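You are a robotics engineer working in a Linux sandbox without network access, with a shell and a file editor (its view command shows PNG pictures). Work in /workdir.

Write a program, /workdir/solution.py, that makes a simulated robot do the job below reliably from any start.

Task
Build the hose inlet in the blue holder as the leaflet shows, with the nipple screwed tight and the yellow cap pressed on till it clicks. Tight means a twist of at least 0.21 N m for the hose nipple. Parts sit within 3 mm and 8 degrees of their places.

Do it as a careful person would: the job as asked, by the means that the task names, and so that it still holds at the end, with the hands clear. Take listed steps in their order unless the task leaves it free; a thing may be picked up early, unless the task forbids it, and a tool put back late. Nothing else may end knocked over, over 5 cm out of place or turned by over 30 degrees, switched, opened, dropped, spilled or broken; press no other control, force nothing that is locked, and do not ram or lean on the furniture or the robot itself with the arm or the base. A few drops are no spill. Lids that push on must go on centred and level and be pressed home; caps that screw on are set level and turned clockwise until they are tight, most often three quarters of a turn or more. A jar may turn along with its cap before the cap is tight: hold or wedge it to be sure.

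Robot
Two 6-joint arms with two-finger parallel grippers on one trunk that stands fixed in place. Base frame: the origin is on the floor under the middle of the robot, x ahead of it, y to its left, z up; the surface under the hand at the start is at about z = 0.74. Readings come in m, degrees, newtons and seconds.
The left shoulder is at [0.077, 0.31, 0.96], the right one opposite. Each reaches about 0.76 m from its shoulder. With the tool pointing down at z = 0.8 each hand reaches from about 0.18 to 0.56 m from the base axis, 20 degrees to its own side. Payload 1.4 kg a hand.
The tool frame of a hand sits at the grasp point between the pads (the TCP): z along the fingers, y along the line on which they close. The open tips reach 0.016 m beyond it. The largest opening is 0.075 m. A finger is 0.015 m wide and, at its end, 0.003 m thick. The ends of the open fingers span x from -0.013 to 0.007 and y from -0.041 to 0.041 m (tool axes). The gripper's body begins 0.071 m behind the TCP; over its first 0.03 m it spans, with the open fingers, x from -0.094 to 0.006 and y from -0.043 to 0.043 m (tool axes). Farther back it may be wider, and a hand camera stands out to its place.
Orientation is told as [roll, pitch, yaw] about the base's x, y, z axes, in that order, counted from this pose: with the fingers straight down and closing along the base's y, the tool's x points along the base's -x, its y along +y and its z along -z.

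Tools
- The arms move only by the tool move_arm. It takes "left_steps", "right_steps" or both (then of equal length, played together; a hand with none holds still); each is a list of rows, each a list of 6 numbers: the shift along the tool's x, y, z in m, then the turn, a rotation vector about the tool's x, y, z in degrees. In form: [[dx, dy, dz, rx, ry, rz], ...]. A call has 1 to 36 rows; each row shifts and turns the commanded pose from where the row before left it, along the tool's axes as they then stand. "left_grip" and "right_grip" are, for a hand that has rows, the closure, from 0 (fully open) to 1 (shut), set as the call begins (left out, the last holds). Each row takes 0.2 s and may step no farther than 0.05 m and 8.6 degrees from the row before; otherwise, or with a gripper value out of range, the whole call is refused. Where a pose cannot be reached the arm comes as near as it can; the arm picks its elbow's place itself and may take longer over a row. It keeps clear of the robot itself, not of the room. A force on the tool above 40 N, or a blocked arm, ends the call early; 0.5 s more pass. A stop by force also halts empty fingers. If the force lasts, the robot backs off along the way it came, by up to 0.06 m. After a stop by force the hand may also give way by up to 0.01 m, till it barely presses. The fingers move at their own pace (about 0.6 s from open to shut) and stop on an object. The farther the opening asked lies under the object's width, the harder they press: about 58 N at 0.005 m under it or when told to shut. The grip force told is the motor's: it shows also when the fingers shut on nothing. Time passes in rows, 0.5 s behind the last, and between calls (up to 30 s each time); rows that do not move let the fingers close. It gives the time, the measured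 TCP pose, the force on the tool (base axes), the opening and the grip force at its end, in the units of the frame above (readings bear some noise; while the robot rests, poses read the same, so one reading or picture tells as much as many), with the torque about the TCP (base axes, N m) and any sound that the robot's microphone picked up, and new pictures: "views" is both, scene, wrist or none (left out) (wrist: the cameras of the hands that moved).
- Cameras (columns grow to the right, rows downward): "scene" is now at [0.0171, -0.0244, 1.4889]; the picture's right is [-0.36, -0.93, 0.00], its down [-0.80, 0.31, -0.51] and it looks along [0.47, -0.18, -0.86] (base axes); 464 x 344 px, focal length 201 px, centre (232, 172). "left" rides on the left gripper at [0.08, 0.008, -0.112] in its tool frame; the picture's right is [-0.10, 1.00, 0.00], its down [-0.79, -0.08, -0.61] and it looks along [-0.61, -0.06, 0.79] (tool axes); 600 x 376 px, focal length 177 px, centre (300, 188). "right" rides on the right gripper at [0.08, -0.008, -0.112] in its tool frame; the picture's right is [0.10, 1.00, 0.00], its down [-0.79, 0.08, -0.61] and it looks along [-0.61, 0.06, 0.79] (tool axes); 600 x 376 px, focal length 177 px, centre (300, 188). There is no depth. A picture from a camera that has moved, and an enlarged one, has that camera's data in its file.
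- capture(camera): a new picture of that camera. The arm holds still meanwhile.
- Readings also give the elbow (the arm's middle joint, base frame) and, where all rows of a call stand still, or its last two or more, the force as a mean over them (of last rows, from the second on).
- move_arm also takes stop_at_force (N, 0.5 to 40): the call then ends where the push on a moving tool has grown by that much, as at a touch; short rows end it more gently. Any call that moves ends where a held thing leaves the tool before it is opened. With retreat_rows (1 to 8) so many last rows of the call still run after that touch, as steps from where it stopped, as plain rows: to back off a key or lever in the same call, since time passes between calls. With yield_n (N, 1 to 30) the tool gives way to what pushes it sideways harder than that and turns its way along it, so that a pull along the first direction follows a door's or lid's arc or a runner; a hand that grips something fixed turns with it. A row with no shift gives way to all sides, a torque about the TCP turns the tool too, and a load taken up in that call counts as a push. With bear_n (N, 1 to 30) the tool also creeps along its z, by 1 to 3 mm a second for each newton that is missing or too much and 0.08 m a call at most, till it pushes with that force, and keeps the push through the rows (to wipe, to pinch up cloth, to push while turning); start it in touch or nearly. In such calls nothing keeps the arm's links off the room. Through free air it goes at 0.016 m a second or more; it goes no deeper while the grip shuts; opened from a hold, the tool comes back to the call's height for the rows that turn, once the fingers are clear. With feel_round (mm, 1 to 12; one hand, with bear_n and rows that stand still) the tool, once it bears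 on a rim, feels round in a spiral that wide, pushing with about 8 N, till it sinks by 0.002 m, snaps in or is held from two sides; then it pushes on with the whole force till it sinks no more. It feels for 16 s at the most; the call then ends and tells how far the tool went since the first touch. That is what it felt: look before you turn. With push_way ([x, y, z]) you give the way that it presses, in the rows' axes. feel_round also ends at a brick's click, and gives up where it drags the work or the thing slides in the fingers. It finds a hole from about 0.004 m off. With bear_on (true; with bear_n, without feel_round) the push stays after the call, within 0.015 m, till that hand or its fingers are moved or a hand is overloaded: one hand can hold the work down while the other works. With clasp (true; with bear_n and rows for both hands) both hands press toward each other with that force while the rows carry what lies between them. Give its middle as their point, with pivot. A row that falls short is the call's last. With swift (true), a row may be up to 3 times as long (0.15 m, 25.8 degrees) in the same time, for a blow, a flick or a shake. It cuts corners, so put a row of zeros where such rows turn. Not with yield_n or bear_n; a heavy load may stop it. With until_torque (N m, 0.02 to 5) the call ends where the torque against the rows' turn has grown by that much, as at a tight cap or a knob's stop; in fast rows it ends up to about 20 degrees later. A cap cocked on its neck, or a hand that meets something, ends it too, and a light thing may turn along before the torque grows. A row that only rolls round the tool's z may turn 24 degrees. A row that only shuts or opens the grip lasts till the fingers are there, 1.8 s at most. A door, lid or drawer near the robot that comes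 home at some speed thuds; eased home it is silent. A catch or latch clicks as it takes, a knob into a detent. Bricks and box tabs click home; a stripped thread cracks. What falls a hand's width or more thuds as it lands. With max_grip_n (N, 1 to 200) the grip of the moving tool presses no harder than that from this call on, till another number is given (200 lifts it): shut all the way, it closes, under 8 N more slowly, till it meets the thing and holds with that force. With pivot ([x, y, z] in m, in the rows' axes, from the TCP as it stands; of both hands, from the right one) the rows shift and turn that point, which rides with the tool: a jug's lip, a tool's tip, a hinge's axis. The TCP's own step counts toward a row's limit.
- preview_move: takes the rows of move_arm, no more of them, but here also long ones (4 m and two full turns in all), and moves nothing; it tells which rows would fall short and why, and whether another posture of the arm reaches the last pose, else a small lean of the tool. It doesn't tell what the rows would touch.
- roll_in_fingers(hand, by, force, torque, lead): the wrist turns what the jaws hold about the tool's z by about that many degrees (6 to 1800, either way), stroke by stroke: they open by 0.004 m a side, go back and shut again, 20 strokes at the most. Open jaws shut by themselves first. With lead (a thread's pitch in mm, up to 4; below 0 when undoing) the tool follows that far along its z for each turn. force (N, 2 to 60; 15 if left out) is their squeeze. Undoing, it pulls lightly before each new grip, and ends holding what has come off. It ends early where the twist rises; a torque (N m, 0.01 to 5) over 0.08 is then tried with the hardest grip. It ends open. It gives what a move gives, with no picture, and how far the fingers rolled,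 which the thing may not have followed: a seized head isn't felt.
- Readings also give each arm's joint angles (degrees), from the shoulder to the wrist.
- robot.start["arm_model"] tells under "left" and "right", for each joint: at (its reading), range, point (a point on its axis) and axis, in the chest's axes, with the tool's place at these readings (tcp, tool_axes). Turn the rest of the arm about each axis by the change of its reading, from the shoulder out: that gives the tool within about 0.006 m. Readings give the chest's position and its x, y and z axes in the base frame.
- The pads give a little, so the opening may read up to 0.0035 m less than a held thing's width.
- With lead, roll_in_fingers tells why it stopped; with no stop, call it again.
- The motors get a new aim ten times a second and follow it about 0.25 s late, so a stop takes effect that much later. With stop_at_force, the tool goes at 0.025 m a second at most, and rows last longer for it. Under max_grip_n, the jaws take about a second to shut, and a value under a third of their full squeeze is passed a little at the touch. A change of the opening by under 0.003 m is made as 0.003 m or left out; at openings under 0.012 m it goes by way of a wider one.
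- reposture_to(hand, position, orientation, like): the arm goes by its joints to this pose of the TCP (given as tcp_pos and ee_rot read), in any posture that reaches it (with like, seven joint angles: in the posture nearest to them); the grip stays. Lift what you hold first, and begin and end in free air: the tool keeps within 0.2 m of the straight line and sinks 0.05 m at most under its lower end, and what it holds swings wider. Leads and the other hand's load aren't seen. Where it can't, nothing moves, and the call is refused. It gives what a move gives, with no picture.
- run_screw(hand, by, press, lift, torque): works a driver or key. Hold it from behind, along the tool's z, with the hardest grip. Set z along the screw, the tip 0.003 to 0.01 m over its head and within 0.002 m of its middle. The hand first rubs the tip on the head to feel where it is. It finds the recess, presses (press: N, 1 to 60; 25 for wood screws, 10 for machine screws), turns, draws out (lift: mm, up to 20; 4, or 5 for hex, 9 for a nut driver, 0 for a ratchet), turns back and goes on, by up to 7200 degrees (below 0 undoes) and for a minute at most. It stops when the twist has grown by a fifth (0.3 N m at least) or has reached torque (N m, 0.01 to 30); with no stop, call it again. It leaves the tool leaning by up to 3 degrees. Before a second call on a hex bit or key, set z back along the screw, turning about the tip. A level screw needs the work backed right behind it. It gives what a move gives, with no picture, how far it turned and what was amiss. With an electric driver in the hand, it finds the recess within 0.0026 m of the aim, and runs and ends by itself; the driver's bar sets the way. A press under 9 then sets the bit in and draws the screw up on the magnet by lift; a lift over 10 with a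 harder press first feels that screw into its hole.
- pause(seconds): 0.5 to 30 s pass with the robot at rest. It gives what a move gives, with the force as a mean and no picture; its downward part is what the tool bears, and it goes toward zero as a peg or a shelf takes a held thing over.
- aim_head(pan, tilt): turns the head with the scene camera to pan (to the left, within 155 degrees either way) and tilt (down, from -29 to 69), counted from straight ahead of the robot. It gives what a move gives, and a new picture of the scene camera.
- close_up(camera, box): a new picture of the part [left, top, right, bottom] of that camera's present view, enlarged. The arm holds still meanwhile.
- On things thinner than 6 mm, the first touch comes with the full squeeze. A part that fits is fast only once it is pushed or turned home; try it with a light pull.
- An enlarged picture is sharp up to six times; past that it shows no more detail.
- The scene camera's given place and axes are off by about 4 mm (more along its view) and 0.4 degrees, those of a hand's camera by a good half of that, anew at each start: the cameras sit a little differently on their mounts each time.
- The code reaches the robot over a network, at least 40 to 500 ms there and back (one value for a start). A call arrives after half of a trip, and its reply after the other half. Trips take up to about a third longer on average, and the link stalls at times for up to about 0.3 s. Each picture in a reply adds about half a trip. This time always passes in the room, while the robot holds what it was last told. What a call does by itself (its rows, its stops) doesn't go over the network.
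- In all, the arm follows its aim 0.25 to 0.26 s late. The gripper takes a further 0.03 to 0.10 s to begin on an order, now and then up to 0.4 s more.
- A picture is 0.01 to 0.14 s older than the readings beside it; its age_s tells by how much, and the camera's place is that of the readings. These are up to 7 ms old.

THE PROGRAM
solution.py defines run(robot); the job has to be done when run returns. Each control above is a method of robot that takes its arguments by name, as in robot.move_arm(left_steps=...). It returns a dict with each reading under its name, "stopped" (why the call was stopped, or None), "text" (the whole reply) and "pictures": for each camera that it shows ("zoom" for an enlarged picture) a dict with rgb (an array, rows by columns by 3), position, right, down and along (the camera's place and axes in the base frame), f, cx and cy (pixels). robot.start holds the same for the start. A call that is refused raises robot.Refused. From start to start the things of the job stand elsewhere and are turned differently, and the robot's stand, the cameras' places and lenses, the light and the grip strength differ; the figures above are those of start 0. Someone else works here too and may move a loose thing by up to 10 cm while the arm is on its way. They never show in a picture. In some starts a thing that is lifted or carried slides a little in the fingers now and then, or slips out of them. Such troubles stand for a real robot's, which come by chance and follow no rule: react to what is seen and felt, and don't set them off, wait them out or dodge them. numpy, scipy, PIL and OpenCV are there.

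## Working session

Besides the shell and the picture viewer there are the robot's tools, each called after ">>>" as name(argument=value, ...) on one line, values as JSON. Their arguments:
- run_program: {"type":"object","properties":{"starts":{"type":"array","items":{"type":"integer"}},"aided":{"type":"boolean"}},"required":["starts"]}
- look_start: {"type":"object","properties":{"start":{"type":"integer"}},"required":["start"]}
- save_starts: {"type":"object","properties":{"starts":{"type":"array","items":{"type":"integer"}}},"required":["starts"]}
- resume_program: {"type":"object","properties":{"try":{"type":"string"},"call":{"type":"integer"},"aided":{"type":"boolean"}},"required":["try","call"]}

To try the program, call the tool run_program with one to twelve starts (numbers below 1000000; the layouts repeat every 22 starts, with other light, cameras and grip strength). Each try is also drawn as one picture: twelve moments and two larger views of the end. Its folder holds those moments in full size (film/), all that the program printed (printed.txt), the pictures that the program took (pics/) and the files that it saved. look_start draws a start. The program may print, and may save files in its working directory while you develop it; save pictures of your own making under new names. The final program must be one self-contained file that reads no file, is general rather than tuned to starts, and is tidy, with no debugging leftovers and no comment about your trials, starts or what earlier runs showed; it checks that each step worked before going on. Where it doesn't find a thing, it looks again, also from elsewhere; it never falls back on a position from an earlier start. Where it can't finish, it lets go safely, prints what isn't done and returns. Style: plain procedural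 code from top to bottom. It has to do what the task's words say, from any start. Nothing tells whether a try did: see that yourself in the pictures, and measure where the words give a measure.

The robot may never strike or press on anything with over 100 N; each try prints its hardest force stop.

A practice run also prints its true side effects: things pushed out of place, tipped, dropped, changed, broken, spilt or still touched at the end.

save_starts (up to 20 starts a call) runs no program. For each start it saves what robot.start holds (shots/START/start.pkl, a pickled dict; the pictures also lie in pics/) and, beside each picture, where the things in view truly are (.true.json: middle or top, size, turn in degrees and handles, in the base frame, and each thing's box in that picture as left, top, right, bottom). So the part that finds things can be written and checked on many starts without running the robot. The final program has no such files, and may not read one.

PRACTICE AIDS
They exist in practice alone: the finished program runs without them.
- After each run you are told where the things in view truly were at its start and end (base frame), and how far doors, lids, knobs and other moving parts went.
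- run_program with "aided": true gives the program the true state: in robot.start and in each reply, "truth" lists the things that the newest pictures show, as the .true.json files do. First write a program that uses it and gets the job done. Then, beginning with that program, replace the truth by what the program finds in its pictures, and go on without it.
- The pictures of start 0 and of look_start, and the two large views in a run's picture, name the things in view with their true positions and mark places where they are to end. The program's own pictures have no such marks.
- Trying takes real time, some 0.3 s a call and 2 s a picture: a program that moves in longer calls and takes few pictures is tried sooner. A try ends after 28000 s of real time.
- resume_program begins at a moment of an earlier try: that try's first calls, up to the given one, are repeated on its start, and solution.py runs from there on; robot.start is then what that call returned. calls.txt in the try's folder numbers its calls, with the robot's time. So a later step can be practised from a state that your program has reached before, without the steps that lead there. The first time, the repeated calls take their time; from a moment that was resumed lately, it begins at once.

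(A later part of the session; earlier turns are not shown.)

```bash
cd /workdir && cat src/10_geometry.py src/20_kinematics.py src/30_shapes.py
```

```text
"""Builds the hose inlet: elbow, strainer, gasket, nipple and cap, in the leaflet's order.

The bolted-down holder serves as a calibration target for both arms and all cameras. Parts are
located by fitting their outlines to enlarged pictures. Poses are 4 x 4 matrices in metres;
angles are in degrees, and the dimensions of the parts in millimetres.
"""
import cv2
import numpy as np
from numpy.linalg import inv, norm
from scipy.spatial import ConvexHull
from scipy.spatial.transform import Rotation

TABLE = 0.74
X, Y, Z = np.eye(3)
S = {}


class Trouble(Exception):
    """A step that cannot be carried out."""


# ---------------------------------------------------------------- poses

def shift(x=0.0, y=0.0, z=0.0):
    pose = np.eye(4)
    pose[:3, 3] = x, y, z
    return pose


def turn(axis, degrees):
    """Rotation about a unit axis; an array of angles gives an array of poses."""
    angle = np.radians(degrees)[..., None, None]
    cross = np.cross(np.eye(3), axis)
    pose = np.zeros(angle.shape[:-2] + (4, 4))
    pose[..., :3, :3] = np.eye(3) + np.sin(angle) * cross + (1 - np.cos(angle)) * cross @ cross
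    pose[..., 3, 3] = 1
    return pose


def carry(pose, points):
    return np.asarray(points, float) @ np.swapaxes(pose[..., :3, :3], -1, -2) + (
        pose[:3, 3] if pose.ndim == 2 else pose[..., None, :3, 3])


def nudged(pose, change):
    """The pose shifted by change[:3] and turned about its own origin by change[3:] (radians)."""
    moved = shift(*(pose[:3, 3] + change[:3]))
    moved[:3, :3] = cv2.Rodrigues(np.asarray(change[3:], float))[0] @ pose[:3, :3]
    return moved


def offset(pose, origin):
    """The change that nudges origin to pose."""
    rotation = Rotation.from_matrix(pose[:3, :3] @ origin[:3, :3].T)
    return np.r_[pose[:3, 3] - origin[:3, 3], rotation.as_rotvec()]


def spread(millimetres, degrees):
    return np.r_[np.ones(3) * millimetres / 1000, np.radians(np.ones(3) * degrees)]


def heading(vector):
    return np.degrees(np.arctan2(vector[..., 1], vector[..., 0]))


def angle_between(a, b):
    return np.degrees(np.arccos(np.clip(a @ b / norm(a) / norm(b), -1, 1)))


def wrapped(degrees, period=360):
    return (degrees + period / 2) % period - period / 2


DOWN = turn(Y, 180)


def hand_pose(position, yaw, tilt=0.0):
    """Fingers down, then tilted so that they point away from the hand's camera."""
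    return shift(*position) @ turn(Z, yaw) @ turn(Y, -tilt) @ DOWN


# ---------------------------------------------------------------- arm geometry

SIDE = {'left': 1.0, 'right': -1.0}
LOWEST = np.array([-110.0, -25.0, 24.0, -80.0, 8.0, -118.0])
HIGHEST = np.array([110.0, 105.0, 160.0, 88.0, 172.0, 118.0])
UPPER_ARM, FOREARM, FOREARM_BEND, WRIST = 0.264, 0.2523, 13.75, 0.0738
WRIST_TO_TCP = np.array([0.044, 0.0, 0.1664])


def shoulder(hand):
    return np.array([0.06, 0.3 * SIDE[hand], 0.96])


def tool_pose(hand, q):
    s = SIDE[hand]
    q = np.moveaxis(q, -1, 0)
    return (shift(*shoulder(hand)) @ turn(Z, -s * q[0]) @ shift(0.02) @ turn(Y, q[1])
            @ shift(z=UPPER_ARM) @ turn(Y, q[2] - FOREARM_BEND) @ shift(z=FOREARM)
            @ turn(Y, q[3] + FOREARM_BEND) @ shift(z=WRIST) @ turn(X, s * (90 - q[4]))
            @ turn(Z, -s * q[5]) @ shift(*WRIST_TO_TCP))


def joints_for(hand, pose):
    """Joint angles for one pose or many; a pose out of reach gives the stretched arm."""
    s = SIDE[hand]
    wrist = pose[..., :3, 3] - pose[..., :3, :3] @ WRIST_TO_TCP - shoulder(hand)
    azimuth = heading(wrist)
    local = turn(Z, -azimuth) @ pose
    pitch = np.arctan2(local[..., 0, 2], local[..., 2, 2]) % (2 * np.pi)
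    lean = -np.degrees(np.arcsin(np.clip(local[..., 1, 2], -1, 1)))
    roll = heading((turn(X, -lean) @ turn(Y, -np.degrees(pitch)) @ local)[..., :3, 0])
    out = np.hypot(wrist[..., 0], wrist[..., 1]) - 0.02 - WRIST * np.sin(pitch)
    up = wrist[..., 2] - WRIST * np.cos(pitch)
    cosine = (out ** 2 + up ** 2 - UPPER_ARM ** 2 - FOREARM ** 2) / (2 * UPPER_ARM * FOREARM)
    bend = np.arccos(np.clip(cosine, -1, 1))
    lift = np.arctan2(out, up) - np.arctan2(FOREARM * np.sin(bend), UPPER_ARM + FOREARM * np.cos(bend))
    lift, bend, pitch = np.degrees(lift), np.degrees(bend) + FOREARM_BEND, np.degrees(pitch)
    return np.stack([-s * azimuth, lift, bend, pitch - lift - bend, 90 - s * lean, -s * roll], -1)


def leeway(hand, pose):
    """Degrees left to the nearest joint limit; below zero the pose is out of reach."""
    q = read_joints(hand, pose)
    return np.minimum(q - LOWEST, HIGHEST - q).min(-1)


# ---------------------------------------------------------------- shapes
# A solid is convex and given by its corners. A shape is a list of patches:
# (colour, solids whose common outline shows that colour, solids that may hide it).
# A part's frame lies in the middle of its foot, with z up as the part sits in the inlet.

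def turned(*profile, sides=36):
    angles = np.radians(np.arange(sides) * 360 / sides + 30)
    return np.vstack([np.c_[r * np.cos(angles), r * np.sin(angles), np.full(sides, z)]
                      for r, z in profile]) / 1000


def block(x, y, z, bevel=0.0):
    low, high = np.array([x, y, z], float).T
    signs = np.array([[i, j, k] for i in (-1, 1) for j in (-1, 1) for k in (-1, 1)])
    halves = [(high - low) / 2 - bevel * (1 - axis) for axis in np.eye(3)[:3 if bevel else 1]]
    return np.vstack([(low + high) / 2 + signs * half for half in halves]) / 1000


def finger_solids(gap):
    """Both fingers in the tool's frame."""
    solids = []
    for side in (-1, 1):
        rings = [np.array([[x, side * (y + 500 * gap), z] for x, y in (
            (front, inner), (front, outer), (back, inner), (back, inner + 1.5))]) / 1000
            for z, back, front, inner, outer in FINGER]
        solids += [np.vstack(pair) for pair in zip(rings, rings[1:])]
    return solids


# Sections of a finger: z, x of its back and its front, y of its inner and its outer face.
FINGER = np.array([(14.7, -4.1, 5.9, 0.0, 2.78), (10.7, -10.0, 5.9, 0.05, 3.57),
                   (-11.55, -28.6, 5.75, 0.66, 7.61), (-26.3, -42.0, 6.1, 1.76, 13.32),
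                   (-51.3, -61.2, 6.0, 2.06, 23.95), (-71.0, -90.0, 6.0, 2.5, 27.0)])
GRIPPER_BODY = block((-94, 8), (-55, 55), (-110, -64))

NEST = block((-20.63, 20.63), (-20.63, 20.63), (8, 32.08))
BOLT_PLACES = [np.array([x, y, 0]) / 1000 for x in (-46, 46) for y in (-29, 29)]
BOLTS = [turned((4.6, 8.9), (4.6, 12.3), sides=6) + place for place in BOLT_PLACES]
ALONG_OUTLET = shift(z=0.013) @ turn(Y, 90)

SOLIDS = {
    'holder': [block((-54.91, 54.91), (-37.84, 37.84), (0, 8))] + BOLTS
    + [carry(turn(Z, side), block((14, 20.63), (-20.63, 20.63), (8, 32.08))) for side in (0, 90, 180, 270)],
    'leaflet': [np.array([[x, y, z] for x in (-210, 210) for y, z in ((0, 0), (150, 265), (193, 0))]) / 1000],
    'board': [block((-82.5, 82.5), (-28, 28), (0, 10), 1), turned((6.5, 10), (6.5, 20))]
    + [turned((13.5, 10), (13.5, 14.5)) + [x, 0, 0] for x in (-0.055, 0.055)],
    'elbow': [block((-13, 13), (-13, 13), (0, 24), 1.5), turned((12.48, 23), (12.48, 41.05), (11.53, 42)),
              carry(ALONG_OUTLET, turned((9.17, 12), (9.17, 22))),
              carry(ALONG_OUTLET, turned((9.1, 21.6), (10.07, 22.6), (10.07, 37.4)))],
    'strainer': [turned((5.6, 0), (6.2, 1.2), (6.2, 12.7)), turned((9, 12.7), (9, 13.7))],
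    'gasket': [turned((9, 0), (9, 2.4))],
    'nipple': [turned((7.65, 0), (9.57, 1.9), (9.57, 11)),
               np.vstack([turned((15, 11.7), (15, 20.8), sides=6), turned((12.95, 10.5), (12.95, 22), sides=24)]),
               turned((6.33, 21), (6.33, 46.5), (5.2, 52))],
    'cap': [turned((10.9, 0), (10.9, 2.1)), turned((9.58, 2.1), (9.36, 20), (8.35, 21))]}

SHAPES = {
    'holder': [('grey', [block((-54.91, 54.91), (-37.84, 37.84), (4.76, 8), 1.53)], [NEST] + BOLTS),
               ('blue', [NEST], []),
               ('light', [block((-22.15, 22.15), (-34.63, -23.37), (8.35, 8.36))], [NEST])]
    + [('light', [turned((6.02, 8.89), sides=24) + place], [NEST, bolt]) for place, bolt in zip(BOLT_PLACES, BOLTS)],
    'leaflet': [('white', [SOLIDS['leaflet'][0][[0, 1, 3, 4]]], [])],
    'board': [('white', SOLIDS['board'][:1], [])],
    'elbow': [('yellow', SOLIDS['elbow'], [])],
    'strainer': [('grey', SOLIDS['strainer'], []), ('dark', [turned((5.27, 13.7))], []),
                 ('any', [turned((9, 13.7))], [])],
    'gasket': [('red', SOLIDS['gasket'], [])],
    'nipple': [('yellow', SOLIDS['nipple'], [])],
    'cap': [('yellow', SOLIDS['cap'], [])]}

# The ways in which a thing can rest on a level surface; the first is upright.
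LEANS = {'board': [np.eye(4)],
         'elbow': [np.eye(4), turn(X, 90), turn(X, -90), turn(Y, -90)],
         'strainer': [np.eye(4), turn(Y, 180), turn(Y, 76.5)],
         'gasket': [np.eye(4)],
         'nipple': [np.eye(4), turn(Y, 90), turn(Y, 104)],
         'cap': [np.eye(4), turn(Y, 180), turn(Y, 94.5)]}


def middle(name):
    corners = np.vstack(SOLIDS[name])
    return (corners.min(0) + corners.max(0)) / 2


def solids_at(name, pose):
    return [carry(pose, solid) for solid in SOLIDS[name]]


def resting(name, lean, place, yaws):
    """Poses of a thing that rests in that way with its middle above the place."""
    x, y, _ = carry(lean, middle(name))
    return shift(*place) @ turn(Z, yaws) @ shift(-x, -y, -np.vstack(solids_at(name, lean))[:, 2].min()) @ lean


def yaws_of(name, lean, step=15):
    """The turns about the vertical that can be told apart."""
    if name in ('elbow', 'board') or abs(lean[2, 2]) < 0.9:
        return np.arange(0, 180 if name == 'board' else 360, step)
    return np.arange(0, 60 if name == 'nipple' else 1, step)
```

```bash
cd /workdir && cat src/40_vision.py src/50_calibration.py
```

```text
# ---------------------------------------------------------------- fitting outlines to pictures

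# How far, in pixels, edges are looked for in the successive rounds of a fit.
WIDE, MEDIUM, NARROW = (24, 16, 10, 6, 4, 3), (12, 8, 5, 3, 3), (5, 4, 3, 3)


def pixels(view, points):
    """Pixel places of points given in the camera's frame."""
    return np.array([view['cx'], view['cy']]) + view['f'] * points[..., :2] / np.maximum(points[..., 2:], 1e-3)


def project(view, points):
    return pixels(view, carry(inv(view['eye']), points))


def on_plane(view, uv, height):
    flat = (np.asarray(uv, float) - [view['cx'], view['cy']]) / view['f']
    rays = np.concatenate([flat, np.ones_like(flat[..., :1])], -1) @ view['eye'][:3, :3].T
    origin = view['eye'][:3, 3]
    return origin + rays * (height - origin[2]) / np.minimum(rays[..., 2:], -1e-3)


def tone(colour, rgb):
    """How much the pixels look like that colour rather than like its surroundings."""
    r, g, b = np.moveaxis(np.log(rgb + np.float32(10)), -1, 0)
    if colour == 'yellow':
        return np.clip(r - b, -0.3, 0.7)
    if colour == 'blue':
        return 1.5 * np.clip(b - (r + g) / 2, 0.15, 0.8)
    if colour == 'red':
        return np.clip(np.minimum(r - g, r - 2 * g + b), 0.0, 0.7)
    if colour == 'grey':
        return -1.5 * np.clip(g - r, 0.0, 0.5)
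    if colour == 'white':
        return np.minimum(r, b)
    if colour == 'black':
        return -np.clip(g - r, 0.1, 0.5) - 0.5 * g
    if colour == 'dark':
        return -0.7 * np.maximum(r, np.maximum(g, b))
    return 0.23 * (r + g + b)


def hull(uv):
    corners = cv2.convexHull(uv.astype(np.float32), returnPoints=False).ravel()
    sides = np.roll(uv[corners], -1, 0) - uv[corners]
    lengths = np.maximum(norm(sides, axis=1), 1e-9)
    return corners, lengths, np.c_[sides[:, 1], -sides[:, 0]] / lengths[:, None]


def bounds(uv):
    """The half planes that enclose the points, as rows (normal, distance)."""
    corners, lengths, normals = hull(uv)
    return np.c_[normals, -(uv[corners] * normals).sum(1)][lengths > 0.05]


def beyond(planes, uv):
    return (uv @ planes[:, :2].T + planes[:, 2]).max(1) if len(planes) else np.full(len(uv), np.inf)


def faces_away(view, solids, pose):
    """A flat patch shows only from above."""
    heights = solids[0][:, 2]
    return np.ptp(heights) < 1e-4 and carry(inv(pose), view['eye'][:3, 3])[2] < heights[0] + 0.015


def outline(view, shape, pose, covers):
    """For each patch, points along its visible outline: (colour, points, pixels, normals)."""
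    size = np.array(view['rgb'].shape[1::-1])
    to_eye = inv(view['eye']) @ pose
    covers = [bounds(project(view, solid)) for solid in covers]
    for colour, solids, fronts in shape:
        if faces_away(view, solids, pose):
            continue
        flats = [pixels(view, carry(to_eye, solid)) for solid in solids]
        own = [bounds(uv) for uv in flats]
        hiding = covers + [bounds(pixels(view, carry(to_eye, solid))) for solid in fronts]
        for solid, uv, planes in zip(solids, flats, own):
            corners, lengths, normals = hull(uv)
            ends = np.cumsum(lengths)
            along = np.arange(1.0, min(ends[-1], 4000), np.clip(ends[-1] / 80, 2, 4))
            side = np.searchsorted(ends, along)
            back = ((ends[side] - along) / lengths[side])[:, None]
            points = solid[corners[side]] * back + solid[np.roll(corners, -1)[side]] * (1 - back)
            places, normals = pixels(view, carry(to_eye, points)), normals[side]
            keep = ((places > 3) & (places < size - 3)).all(1)
            for other in own:
                if other is not planes:
                    keep &= beyond(other, places + 1.5 * normals) > 1
            for other in hiding:
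                keep &= beyond(other, places) > 3
            if keep.any():
                yield colour, points[keep], places[keep], normals[keep]


def find_edges(image, colour, places, normals, reach):
    """Along each normal: where the colour ends, to a fraction of a pixel, and how clearly."""
    steps = np.arange(-reach - 4, reach + 5, dtype=float)
    profile = 0
    for aside in (-1.3, 0, 1.3):
        line = places + aside * normals[:, ::-1] * [-1, 1] - 0.5
        line = (line[:, None] + steps[:, None] * normals[:, None]).astype(np.float32)
        profile = profile + cv2.remap(image, line, None, cv2.INTER_LINEAR, borderMode=cv2.BORDER_REPLICATE) / 3
    level = np.log(profile + 10) if colour == 'any' else tone(colour, profile)
    drop = (level[:, 2:-6] + level[:, 3:-5] - level[:, 5:-3] - level[:, 6:-2]) / 2
    if colour == 'any':
        drop = np.minimum(abs(drop).max(2), 0.3)
    best = np.argmax(drop * (1 - 0.4 * (steps[4:-4] / reach) ** 2), 1)
    rows = np.arange(len(places))
    window = profile[rows[:, None], best[:, None] + np.arange(1, 8)]
    contrast = window[:, -2:].mean(1) - window[:, :2].mean(1)
    slope = np.maximum(np.einsum('ijk,ik->ij', np.diff(window, axis=1), contrast), 0) ** 2 + 1e-9
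    distance = steps[4:-4][best] + slope @ np.arange(-2.5, 3) / slope.sum(1)
    return distance, np.clip((drop[rows, best] - 0.08) / 0.15, 0, 1)


def doubt_about(pose, millimetres, degrees, frame=None):
    """The covariance of a pose that may be shifted along and turned about the axes of a frame."""
    frame = shift(*pose[:3, 3]) if frame is None else frame
    axes = frame[:3, :3]
    root = np.block([[axes, np.cross(axes.T, pose[:3, 3] - frame[:3, 3]).T], [np.zeros((3, 3)), axes]])
    root = root * spread(np.array(millimetres), np.array(degrees))
    return root @ root.T


def fit(view, shape, guess, doubt, covers=(), reaches=MEDIUM):
    """Fits the shape's pose to the picture's edges. doubt is the guess's covariance.

    Returns the pose, the share of the outline that lies on edges, and the information matrix.
    """
    image = view['rgb'].astype(np.float32)
    to_eye = inv(view['eye'])
    prior = inv(doubt)
    pose = guess
    for reach in reaches:
        found = [(points, places, normals, *find_edges(image, colour, places, normals, reach))
                 for colour, points, places, normals in outline(view, shape, pose, covers)]
        if sum(len(patch[0]) for patch in found) < 12:
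            return guess, 0.0, prior
        points, places, normals, distance, clear = map(np.concatenate, zip(*found))
        edge = (places * normals).sum(1) + distance
        for scale in (reach / 2, reach / 3, reach / 5):
            placed = carry(pose, points)
            seen = carry(to_eye, placed)
            miss = edge - (pixels(view, seen) * normals).sum(1)
            slope = np.c_[normals, -(normals * seen[:, :2]).sum(1) / seen[:, 2]]
            slope = slope * view['f'] / seen[:, 2:] @ to_eye[:3, :3]
            slope = np.c_[slope, np.cross(placed - pose[:3, 3], slope)]
            weight = clear / (1 + (miss / scale) ** 2) ** 2 / (2 * scale) ** 2
            information = slope.T @ (slope * weight[:, None])
            pull = slope.T @ (weight * miss) - prior @ offset(pose, guess)
            pose = nudged(pose, np.linalg.solve(information + prior, pull))
    return pose, float(np.mean(clear * (abs(miss) < 1.5))), information


def paint(size, flats):
    picture = np.zeros(size, np.uint8)
    for uv in flats:
        corners = cv2.convexHull(np.clip(uv - 0.5, -3000, 3000).astype(np.float32))
        cv2.fillConvexPoly(picture, np.round(corners * 8).astype(np.int32), 1, shift=3)
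    return picture


def colour_mask(view, colour, covers):
    """1 where the picture has the colour, 0 where it has not, and between them where it is covered."""
    low, high = {'yellow': (0.1, 0.45), 'blue': (0.45, 0.8), 'red': (0.2, 0.4), 'grey': (-0.55, -0.3),
                 'white': (0.6, 0.9), 'dark': (0.5, 0.8)}[colour]
    level = tone(colour, view['rgb'])
    if colour in ('white', 'dark'):
        level -= np.median(level[tone('grey', view['rgb']) <= np.percentile(tone('grey', view['rgb']), 20)])
    mask = np.clip((level - low) / (high - low), 0, 1)
    return np.where(paint(mask.shape, [project(view, solid) for solid in covers]), np.float32(0.4), mask)


def match(view, mask, solids, poses, radius, level=True):
    """Slides the silhouette of each pose over the mask by up to radius, keeping its height or its distance.

    Returns (score, pose) pairs, best first; 1 means all of that colour inside and none around.
    """
    corners = np.vstack(solids)
    depth = carry(inv(view['eye']) @ poses[0], corners.mean(0))[2]
    scale = min(1.0, 45 * depth / (view['f'] * norm(np.ptp(corners, axis=0))))
    mask = cv2.resize(mask, None, fx=scale, fy=scale, interpolation=cv2.INTER_AREA)
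    slide, half = int(min(radius * view['f'] / depth, 600) * scale) + 1, 50
    results = []
    for pose in poses:
        centre = carry(pose, corners.mean(0))
        anchor = project(view, centre) * scale
        inside = paint((2 * half, 2 * half), [project(view, carry(pose, solid)) * scale - anchor + half
                                              for solid in solids])
        around = cv2.dilate(inside, np.ones((7, 7), np.uint8)) - cv2.dilate(inside, np.ones((3, 3), np.uint8))
        kernel = (inside / max(inside.sum(), 1) - around / max(around.sum(), 1)).astype(np.float32)
        window = cv2.warpAffine(mask, np.c_[np.eye(2), half + slide - anchor], (2 * (half + slide),) * 2)
        _, score, _, place = cv2.minMaxLoc(cv2.matchTemplate(window, kernel, cv2.TM_CCORR))
        uv = (anchor + place - slide) / scale
        if level:
            move = on_plane(view, uv, centre[2]) - centre
        else:
            move = view['eye'][:3, :2] @ (uv - anchor / scale) * depth / view['f']
        results.append((score, shift(*move) @ pose))
    return sorted(results, key=lambda result: -result[0])


# ---------------------------------------------------------------- calibration
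# One Kalman filter holds the holder's place, the error of each camera's mount, a shift of each
# arm and, for each joint, a fixed error and a small one (play) that changes when the joint moves.

SLOT = {'holder': slice(0, 3), 'scene': slice(3, 9),
        'left mount': slice(9, 15), 'left shift': slice(15, 18),
        'left fixed': slice(18, 24), 'left play': slice(24, 30),
        'right mount': slice(30, 36), 'right shift': slice(36, 39),
        'right fixed': slice(39, 45), 'right play': slice(45, 51)}
STATES = 51
PLAY = np.array([0.13, 0.1, 0.12, 0.18, 0.18, 0.18])


def start_calibration(start):
    arm = np.r_[spread(2.5, 0.25), 0.003, 0.003, 0.003, 0.6, 0.6, 0.8, 3.0, 2.0, 2.0, PLAY]
    S['state'] = np.zeros(STATES)
    S['covariance'] = np.diag(np.r_[1.0, 1.0, 90.0, spread(5, 0.4), arm, arm] ** 2)
    S['read'], S['joints'], S['gap'], S['mount'], S['aim'] = {}, {}, {}, {}, {}
    note(start)
    for hand in SIDE:
        S['mount'][hand] = inv(S['read'][hand]) @ told_eye(start['pictures'][hand])
        S['aim'][hand] = S['read'][hand]
        # The joints' errors turn the hand far more than they shift it: the arm's shift makes up for them.
        q = joints_for(hand, hand_pose((0.35, 0.3 * SIDE[hand], 0.9), 0))
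        coupling = np.eye(STATES)
        coupling[SLOT[hand + ' shift'], SLOT[hand + ' fixed']] = (
            tool_pose(hand, q) - tool_pose(hand, q + np.eye(6)))[:, :3, 3].T
        S['covariance'] = coupling @ S['covariance'] @ coupling.T


def note(reply):
    """Keeps the readings of a reply."""
    for hand in SIDE:
        q = np.delete(reply[hand + '_joint angles'], 2)
        kept = np.ones(STATES)
        kept[SLOT[hand + ' play']] = np.exp(-np.maximum(abs(q - S['joints'].get(hand, q)) - 0.1, 0) / 8)
        S['state'] *= kept
        S['covariance'] *= np.outer(kept, kept)
        play = SLOT[hand + ' play']
        S['covariance'][play, play] += np.diag(PLAY ** 2 * (1 - kept[play] ** 2))
        roll, pitch, yaw = reply[hand + '_ee_rot']
        S['read'][hand] = shift(*reply[hand + '_tcp_pos']) @ turn(Z, yaw) @ turn(Y, pitch) @ turn(X, roll) @ DOWN
        S['joints'][hand] = q
        S['gap'][hand] = reply[hand + '_finger_gap']
    return reply


def told_eye(picture):
    eye = shift(*picture['position'])
    eye[:3, :3] = Rotation.from_matrix(np.array([picture[k] for k in ('right', 'down', 'along')]).T).as_matrix()
    return eye


def joint_error(hand, state=None):
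    state = S['state'] if state is None else state
    return state[SLOT[hand + ' fixed']] + state[SLOT[hand + ' play']]


def arm_shift(hand, state=None):
    return shift(*(S['state'] if state is None else state)[SLOT[hand + ' shift']])


def true_tool(hand, state=None):
    q = S['joints'][hand]
    moved = arm_shift(hand, state) @ tool_pose(hand, q + joint_error(hand, state))
    return moved @ inv(tool_pose(hand, q)) @ S['read'][hand]


def read_joints(hand, pose):
    """What the motors read when the tool truly has this pose."""
    return joints_for(hand, inv(arm_shift(hand)) @ pose) - joint_error(hand)


def true_mount(hand, state=None):
    return nudged(S['mount'][hand], (S['state'] if state is None else state)[SLOT[hand + ' mount']])


def true_eye(camera, state=None):
    if camera == 'scene':
        return nudged(S['head'], (S['state'] if state is None else state)[SLOT['scene']])
    return true_tool(camera, state) @ true_mount(camera, state)


def holder_pose(state=None):
    x, y, yaw = (S['state'] if state is None else state)[SLOT['holder']]
    return shift(x, y, TABLE) @ turn(Z, yaw)


def learn(mismatch, information, floor):
    """Updates the filter so that mismatch(state), a measured pose against its model, vanishes."""
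    noise = inv(information + 1e-3 * np.eye(6)) + np.diag(floor ** 2)
    before, covariance = S['state'], S['covariance']
    state = before
    for _ in range(2):
        miss = mismatch(state)
        slope = np.array([mismatch(state + 1e-5 * axis) - miss for axis in np.eye(STATES)]).T / 1e-5
        gain = covariance @ slope.T @ inv(slope @ covariance @ slope.T + noise)
        state = before - gain @ (miss + slope @ (before - state))
    keep = np.eye(STATES) - gain @ slope
    S['state'], S['covariance'] = state, keep @ covariance @ keep.T + gain @ noise @ gain.T


# ---------------------------------------------------------------- looking

def look(camera, point, width):
    """An enlarged picture that shows about width metres around the point."""
    lens = dict(S['lens'][camera], eye=true_eye(camera))
    size = np.array(lens['rgb'].shape[1::-1])
    depth = max(carry(inv(lens['eye']), point)[2], 0.03)
    box = size * np.clip(lens['f'] * width / depth / size[1], 1 / 6, 1)
    corner = np.clip(project(lens, point) - box / 2, 0, size - box)
    reply = S['robot'].close_up(camera=camera, box=[int(round(v)) for v in np.r_[corner, corner + box]])
    view = dict(reply['pictures']['zoom'], camera=camera)
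    if camera != 'scene':
        S['read'][camera] = told_eye(view) @ inv(S['mount'][camera])
    view['eye'] = true_eye(camera)
    return view


def hand_solids(hand, but=None):
    """What of the hand, and in it, may hide things from a camera."""
    solids = finger_solids(S['gap'][hand]) + [GRIPPER_BODY]
    if S['held'].get(hand) and S['held'][hand][0] != but:
        name, pose = S['held'][hand]
        solids += solids_at(name, pose)
    return [carry(true_tool(hand), solid) for solid in solids]


def everything():
    """The poses of all things that are known and not in a hand."""
    built = {name: holder_pose() @ pose for name, pose in S['built'].items()}
    return {'holder': holder_pose(), **built, **S['things']}


def covers_for(view, name, pose):
    """The solids that may hide a thing with this pose from the camera, or blur its outline."""
    covers = [] if view['camera'] == 'scene' else hand_solids(view['camera'], name)
    point, bottom = carry(pose, middle(name)), np.vstack(solids_at(name, pose))[:, 2].min()
    sight = (point - view['eye'][:3, 3]) * [1, 1, 0]
    for other, place in everything().items():
        alike = SHAPES[other][0][0] == SHAPES[name][0][0]
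        for solid in solids_at(other, place) if other != name else []:
            in_front = (solid.mean(0) - point) @ sight < 0 and solid[:, 2].max() > bottom + 0.002
            if (alike or in_front) and carry(inv(view['eye']), solid)[:, 2].min() > 0.02:
                covers.append(solid)
    return covers


def sight_holder(camera, rough=False):
    """Corrects the calibration by a picture of the holder; tells whether it was seen."""
    guess = holder_pose()
    view = look(camera, carry(guess, [0, 0, 0.015]), 0.17 if rough else 0.125)
    covers = [] if camera == 'scene' else hand_solids(camera)
    covers += [solid for name, pose in S['built'].items() for solid in solids_at(name, guess @ pose)]
    if rough:
        guess = match(view, colour_mask(view, 'blue', covers), [NEST], [guess], 0.05)[0][1]
    reaches = WIDE if rough else MEDIUM
    pose, quality, information = fit(view, SHAPES['holder'], guess, doubt_about(guess, 10, 5), covers, reaches)
    trace('holder', view, SHAPES['holder'], pose, covers, quality, offset(pose, holder_pose()))
    if quality < 0.6:
        return False
    seen = inv(view['eye']) @ pose
    learn(lambda state: offset(true_eye(camera, state) @ seen, holder_pose(state)), information, spread(0.1, 0.06))
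    return True


def sight_fingers(hand):
    """Finds where the hand's camera sits by the outline of the open fingers."""
    view = look(hand, carry(true_tool(hand), [0, 0, -0.008]), 0.1)
    view['eye'] = true_mount(hand)
    shape = [('black', finger_solids(S['gap'][hand]), [block((-95, 20), (-90, 90), (-120, -50))])]
    pose, quality, information = fit(view, shape, np.eye(4), doubt_about(np.eye(4), 3, 0.3), (), WIDE)
    trace('fingers', view, shape, pose, (), quality, offset(pose, np.eye(4)))
    if quality < 0.7:
        return False
    seen = inv(view['eye']) @ pose
    learn(lambda state: offset(true_mount(hand, state) @ seen, np.eye(4)), information, spread(0.15, 0.15))
    return True
```

```bash
cd /workdir && cat src/55_finding.py src/58_clearance.py src/60_motion.py
```

```text
# ---------------------------------------------------------------- finding things

def on_bench(points):
    return (abs(points[..., 0] - 0.52) < 0.36) & (abs(points[..., 1] + 0.03) < 0.6)


def supports(view, name, uv):
    """The places on which a thing seen at this pixel may rest: the bench, the holder or the board."""
    tops = [('holder', 0.008, 0.055, 0.038), ('holder', 0.032, 0.02, 0.02), ('board', 0.01, 0.083, 0.028)]
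    if name == 'gasket':
        tops.append(('board', 0.02, 0.005, 0.005))
    known = everything()
    places, bench = [], True
    for other, height, length, width in tops:
        if other in known and name != 'board':
            x, y, _ = on_plane(view, uv, TABLE + height + min(middle(name)[2], 0.013))
            inset = ([length, width] - abs(carry(inv(known[other]), [x, y, TABLE])[:2])).min()
            bench &= inset < 0.012
            places = [(x, y, TABLE + height)] + places if inset > -0.002 else places
    x, y, _ = on_plane(view, uv, TABLE + min(middle(name)[2], 0.013))
    return places[:1] + [(x, y, TABLE)] * int(bench)


def doubt_of(name, pose, height=3.0):
    """How far a resting thing may be from its guess; one that lies may also lean on something."""
    lean = 6 if abs(pose[2, 2]) < 0.9 and name != 'elbow' else 0.7
    return doubt_about(pose, (10, 10, height), (lean, lean, 12), shift(*carry(pose, middle(name))))


def find(view, name):
    """Searches the whole picture for a thing at rest. Returns (quality, pose)."""
    size = np.array(view['rgb'].shape[1::-1])
    known = [solid for other, pose in everything().items() if other != name for solid in solids_at(other, pose)
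             if other == 'leaflet' or SHAPES[other][0][0] == SHAPES[name][0][0]]
    best = 0.0, None
    for colour, solids, _ in SHAPES[name][:2]:
        covers = known + ([] if view['camera'] == 'scene' else hand_solids(view['camera']))
        if colour == 'grey':
            covers = covers + [solid for other, pose in everything().items() if other != name
                               for solid in solids_at(other, pose)]
        covers = [solid for solid in covers if carry(inv(view['eye']), solid)[:, 2].min() > 0.02]
        mask = colour_mask(view, colour, covers)
        _, _, boxes, centres = cv2.connectedComponentsWithStats((mask > 0.5).astype(np.uint8))
        span = np.ptp(np.vstack(solids), axis=0)
        guesses = []
        for (_, _, width, height, area), uv in zip(boxes[1:], centres[1:]):
            point = on_plane(view, uv, TABLE + 0.01)
            pixel = carry(inv(view['eye']), point)[2] / view['f']
            if not on_bench(point) or not 0.12 < area * pixel ** 2 / (span[1] * span.max()) < 6:
                continue
            poses = [pose for place in supports(view, name, uv) for lean in LEANS[name]
                     for pose in resting(name, lean, place, yaws_of(name, lean))
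                     if not faces_away(view, solids, pose)]
            if poses:
                guesses += match(view, mask, solids, poses, 0.008 + 0.3 * max(width, height) * pixel)[:4]
        for score, guess in sorted(guesses, key=lambda result: -result[0])[:6]:
            uv = project(view, np.vstack(solids_at(name, guess)))
            if score > 0.35 and uv.min() > 0 and (uv < size).all():
                hiding = covers_for(view, name, guess)
                pose, quality, _ = fit(view, SHAPES[name], guess, doubt_of(name, guess), hiding, NARROW)
                best = max(best, (0.6 * quality + 0.4 * score, pose), key=lambda result: result[0])
    return best


def find_fixtures():
    """Turns the head to the bench and finds the leaflet and the holder."""
    for pan, tilt in ((-3, 58), (-20, 50), (15, 50)):
        picture = note(S['robot'].aim_head(pan=pan, tilt=tilt))['pictures']['scene']
        S['lens']['scene'], S['head'] = picture, told_eye(picture)
        view = look('scene', np.array([0.65, -0.05, 0.8]), 0.9)
        mask = colour_mask(view, 'white', [])
        place = 0.68, -0.05, TABLE
        for radius in (0.3, 0.06):
            poses = shift(*place) @ turn(Z, np.arange(-125, -54, 5))
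            score, pose = match(view, mask, SHAPES['leaflet'][0][1], poses, radius)[0]
            place = pose[:3, 3]
        doubt = doubt_about(pose, (20, 20, 1), (0.5, 0.5, 5))
        S['things']['leaflet'], quality, _ = fit(view, SHAPES['leaflet'], pose, doubt)
        trace('leaflet', view, SHAPES['leaflet'], S['things']['leaflet'], (), quality)
        mask = colour_mask(view, 'blue', solids_at('leaflet', S['things']['leaflet']))
        pose = match(view, mask, [NEST], [shift(0.5, -0.05, TABLE) @ turn(Z, -90)], 0.4)[0][1]
        S['state'][SLOT['holder']] = pose[0, 3], pose[1, 3], -90
        if score > 0.3 and sight_holder('scene', rough=True):
            return
    raise Trouble('the holder and the leaflet were not found')


def survey(names, width=0.2):
    """Looks for the things with the head's camera, first where they were last seen, then all over the bench."""
    last = [carry(S['things'].pop(name), middle(name)) for name in names if name in S['things']]
    grid = [np.array([x, y, TABLE]) for x in (0.56, 0.38, 0.74, 0.22) for y in (-0.05, 0.19, -0.29, 0.43, -0.53)]
    grid.sort(key=lambda point: norm((point[:2] - [0.47, -0.05]) * [2, 1]))
    best = {name: (0.0, None) for name in names}
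    seen = []
    for point in last + grid:
        wanted = [name for name in names if name not in S['things']]
        if not wanted:
            break
        if any(norm(point - other) < 0.07 for other in seen):
            continue
        seen.append(point)
        view = look('scene', point, width)
        for name in wanted:
            best[name] = max(best[name], find(view, name), key=lambda result: result[0])
            if best[name][0] > 0.72:
                S['things'][name] = best[name][1]
                trace(name, view, SHAPES[name], best[name][1], (), best[name][0])
    S['things'].update({name: pose for name, (quality, pose) in best.items() if quality > 0.5})


# ---------------------------------------------------------------- keeping clear

FACES = {name: [np.unique(ConvexHull(solid).equations.round(5), axis=0) for solid in solids]
         for name, solids in SOLIDS.items()}


def extent(name):
    return norm(np.vstack(SOLIDS[name]) - middle(name), axis=1).max()


def distance_to(name, pose, points, horizon=0.1):
    """About how far the points are from the thing; no more than the horizon is told."""
    local = carry(inv(pose), points)
    near = norm(local - middle(name), axis=-1) < extent(name) + horizon
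    distance = np.full(near.shape, horizon)
    for faces in FACES[name]:
        distance[near] = np.minimum(distance[near], (local[near] @ faces[:, :3].T + faces[:, 3]).max(1))
    return distance


def finger_balls(gap):
    """Points on both fingers, each with a margin that grows toward the root: rows (x, y, z, radius)."""
    balls = []
    for z in (14.7, 10.7, 4, -4, -12, -23, -36, -51):
        back, front, inner, outer = (np.interp(-z, -FINGER[:, 0], column) for column in FINGER.T[1:])
        for x in np.linspace(back, front, int((front - back) / 11) + 2):
            thickness = np.interp(x, (back, front), (inner + 1.5, outer))
            balls += [(x, side * (500 * gap + y), z, (14.7 - z) / 15) for side in (-1, 1) for y in (inner, thickness)]
    return np.array(balls) / 1000


def hand_balls(gap):
    rack = [(x, y * (500 * gap + 16), -75, 18) for x in (-84, -58, -32, -5) for y in (-1, 0, 1)]
    body = [(-44, 0, z, 38) for z in (-105, -140, -175)] + [(86, 0, -124, 30), (40, 0, -131, 16)]
    return np.vstack([finger_balls(gap), np.array(rack + body) / 1000])


def clearance(hand, poses, gap, skip=(), load=None):
    """For each tool pose: the room between hand or load and the things, and above the bench."""
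    balls = hand_balls(gap)
    if load:
        balls = np.vstack([balls] + [np.r_[solid.mean(0), norm(solid - solid.mean(0), axis=1).max()]
                                     for solid in solids_at(*load)])
    roll = turn(Z, SIDE[hand] * joints_for(hand, poses)[:, 5])
    wrist = carry(poses @ shift(*-WRIST_TO_TCP) @ roll, [[-0.08, 0, 0], [0, 0, -WRIST]])
    points = np.concatenate([carry(poses, balls[:, :3]), wrist], 1)
    radii = np.r_[balls[:, 3], 0.048, 0.055]
    own_base = np.maximum(points[..., 0] - 0.25, points[..., 2] - TABLE - 0.06)
    mast = norm(points[..., :2], axis=-1) - 0.13
    room = np.minimum((np.minimum(own_base, mast) - radii).min(1), 0.04)
    for name, pose in everything().items():
        if name not in skip:
            margin = 0.01 * (name == 'leaflet')
            room = np.minimum(room, (distance_to(name, pose, points) - radii - margin).min(1))
    return room, (points[..., 2] - radii).min(1) - TABLE


# ---------------------------------------------------------------- moving

def rows_through(poses):
    """The rows of move_arm that lead from each pose to the next."""
    steps = [inv(a) @ b for a, b in zip(poses, poses[1:])]
    return [np.r_[step[:3, 3], np.degrees(offset(step, np.eye(4))[3:])].tolist() for step in steps]


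def straight(start, end, pace=0.012):
    change = offset(end, start)
    count = int(max(norm(change[:3]) / pace, np.degrees(norm(change[3:])) / 6)) + 1
    return [nudged(start, change * (k + 1) / count) for k in range(count)]


def by_joints(hand, start, end, pace=0.025):
    """Tool poses on the way from one set of joint angles to another."""
    count = 1
    while True:
        poses = tool_pose(hand, np.linspace(start, end, count + 1))
        steps = inv(poses[:-1]) @ poses[1:]
        cosines = (np.trace(steps[:, :3, :3], axis1=1, axis2=2) - 1) / 2
        if norm(steps[:, :3, 3], axis=1).max() < pace and cosines.min() > np.cos(np.radians(7)):
            return list(poses[1:])
        count += 1 + count // 8


def halted(reply):
    return bool(reply['stopped']) or 'out of reach' in reply['text']


def play(hand, poses, **options):
    """Commands the poses (as the motors count them) in turn."""
    while poses:
        batch, poses = poses[:36], poses[36:]
        rows = rows_through([S['aim'][hand]] + batch)
        reply = note(S['robot'].move_arm(**{hand + '_steps': rows}, **options))
        S['aim'][hand] = batch[-1]
        if halted(reply):
            S['aim'][hand] = S['read'][hand]
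            break
    return reply


def as_read(hand, pose):
    return tool_pose(hand, read_joints(hand, pose))


def travel(hand, goal):
    """Takes the hand through the air to the goal, by a detour where things are in the way."""
    for _ in range(3):
        start = true_tool(hand)
        best = -np.inf, None
        for up, back in ((0, 0), (0.03, 0), (0.06, 0.02), (0.03, 0.07), (0.1, 0.06), (0.06, 0.14), (0.15, 0.15)):
            stops = [shift(*(up * Z + back * carry(turn(Z, heading(pose[:3, 3] - shoulder(hand))), -X))) @ pose
                     for pose in (start, goal)]
            stops = np.array([start] + stops * bool(up) + [goal])
            joints = np.clip(read_joints(hand, stops), LOWEST + 1, HIGHEST - 1)
            path = np.array([pose for a, b in zip(joints, joints[1:]) for pose in by_joints(hand, a, b)])
            truly = arm_shift(hand) @ tool_pose(hand, joints_for(hand, path) + joint_error(hand))
            room = np.minimum(*clearance(hand, np.r_[[start], truly], S['gap'][hand], load=S['held'].get(hand)))
            spare = room.min() - min(0.018, room[0] - 0.002, room[-1] - 0.002)
            best = max(best, (spare, list(path)), key=lambda result: result[0])
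            if spare >= 0:
                break
        if best[0] < -0.014:
            raise Trouble('there is no free way for the ' + hand + ' hand')
        reply = play(hand, straight(S['aim'][hand], best[1][0], 0.03) + best[1][1:])
        if not reply['stopped'] and norm(offset(goal, true_tool(hand))[:3]) < 0.02:
            return
    raise Trouble('the ' + hand + ' hand does not get where it should')


def is_at(hand, goal, across, along):
    """Whether the tool is at the goal, within these tolerances sideways and in height."""
    miss = offset(goal, true_tool(hand))
    return norm(miss[:2]) < across and abs(miss[2]) < along and norm(miss[3:]) < max(0.02, 20 * across)


def settle(hand, goal, across, along, tries=20):
    """Works the tool onto the goal against the joints' friction; tells whether it got there."""
    first_lead = offset(S['aim'][hand], S['read'][hand])[:3]
    for _ in range(tries):
        if is_at(hand, goal, across, along):
            return True
        miss = offset(goal, true_tool(hand))
        if is_at(hand, goal, 0.001, 0.002) or norm(miss[3:]) < 0.02 and is_at(hand, goal, 0.002, 0.003):
            # The last bit is made with the wrist, whose joints stick least.
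            aside = miss[:3] * [0.5, 0.5, 0]
            change = np.r_[aside + Z * 0.5 * miss[2] * (abs(miss[2]) > 0.7 * along), np.cross(aside, Z) / 0.2]
        else:
            change = miss * max(0.6, 1 - 0.0015 / norm(miss[:3]))
        reply = play(hand, straight(S['aim'][hand], nudged(S['aim'][hand], change), 0.005))
        if halted(reply) or norm(offset(S['aim'][hand], S['read'][hand])[:3] - first_lead) > 0.012:
            break
    return is_at(hand, goal, across, along)


def rise(hand, height):
    """Lifts the tool straight up, as far as it reaches."""
    while leeway(hand, shift(z=height) @ true_tool(hand)) < 1 and height > 0.015:
        height -= 0.005
    start = true_tool(hand)
    settle(hand, shift(z=min(height, 0.008)) @ start, 0.003, 0.003, 2)
    settle(hand, shift(z=height) @ start, 0.004, 0.004, 1)


def set_gap(hand, gap, force=200):
    closure = float(np.clip(1 - gap / 0.075, 0, 1))
    return play(hand, [S['aim'][hand]], **{hand + '_grip': closure}, max_grip_n=force)


def park(hand):
    goal = hand_pose((0.2, 0.55 * SIDE[hand], 0.97), 45 * SIDE[hand])
    if norm(offset(goal, true_tool(hand))[:3]) > 0.05:
        travel(hand, goal)


def viewpoint(hand, point, yaw, tilt, back, out=0.0):
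    """A free tool pose that looks at the point, as near to the wanted one as the arm can reach."""
    azimuth = heading(point - shoulder(hand))
    poses = np.array([hand_pose(point, azimuth + yaw * (1 - more / 60), tilt + more) @ shift(out, 0, -back - farther)
                      for farther in (0, 0.03, 0.07) for more in range(0, 45, 5)])
    usable = (leeway(hand, poses) > 4) & (np.minimum(*clearance(hand, poses, S['gap'][hand])) > 0.015)
    return poses[usable][0] if usable.any() else None


def overlook(hand, point, elevation, distance, bearing=0):
    """Brings the hand's camera to look at the point from about that elevation and bearing; tells if it could."""
    azimuth = heading(point - shoulder(hand))
    mount = true_mount(hand)
    turns = np.array([turn(Z, azimuth) @ turn(Y, -pitch) @ turn(X, lean) @ DOWN @ turn(Z, roll)
                      for pitch in range(-10, 51, 10) for lean in (-25, 0, 25) for roll in range(-90, 91, 30)])
    for lower, farther in ((0, 0), (0, 0.04), (8, 0.02), (16, 0.04), (24, 0.08)):
        sight = carry(turn(Z, azimuth + bearing) @ turn(Y, elevation - lower), -X) * (distance + farther)
        poses = turns.copy()
        poses[:, :3, 3] = point + sight - turns[:, :3, :3] @ mount[:3, 3]
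        seen = carry(inv(poses @ mount), [point])[:, 0]
        slant = seen[:, :2] / np.maximum(seen[:, 2:], 1e-3)
        poses = poses[(abs(slant[:, 0]) < 0.9) & (abs(slant[:, 1] + 0.3) < 0.42) & (leeway(hand, poses) > 5)]
        if len(poses):
            poses = poses[np.minimum(*clearance(hand, poses, S['gap'][hand])) > 0.02]
        if len(poses):
            travel(hand, poses[norm(joints_for(hand, poses) - S['joints'][hand], axis=1).argmin()])
            return True
    return False


def calibrate(hand):
    """Looks at the holder from several postures, which tells the errors of the arm's joints."""
    sightings, fingers = 0, False
    for yaw, tilt, back, out in ((0, 15, 0.1, 0.06), (75, 20, 0.08, 0.04), (30, 35, 0.07, 0),
                                 (-75, 20, 0.08, 0.04), (-20, 0, 0.08, 0.09)):
        goal = viewpoint(hand, carry(holder_pose(), [0, 0, 0.02]), yaw, tilt, back, out)
        if goal is not None:
            travel(hand, goal)
            fingers = fingers or sight_fingers(hand)
            sightings += sight_holder(hand, rough=sightings < 2)
    park(hand)
    if sightings < 3 or not fingers:
        raise Trouble('the ' + hand + ' arm could not be calibrated')
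```

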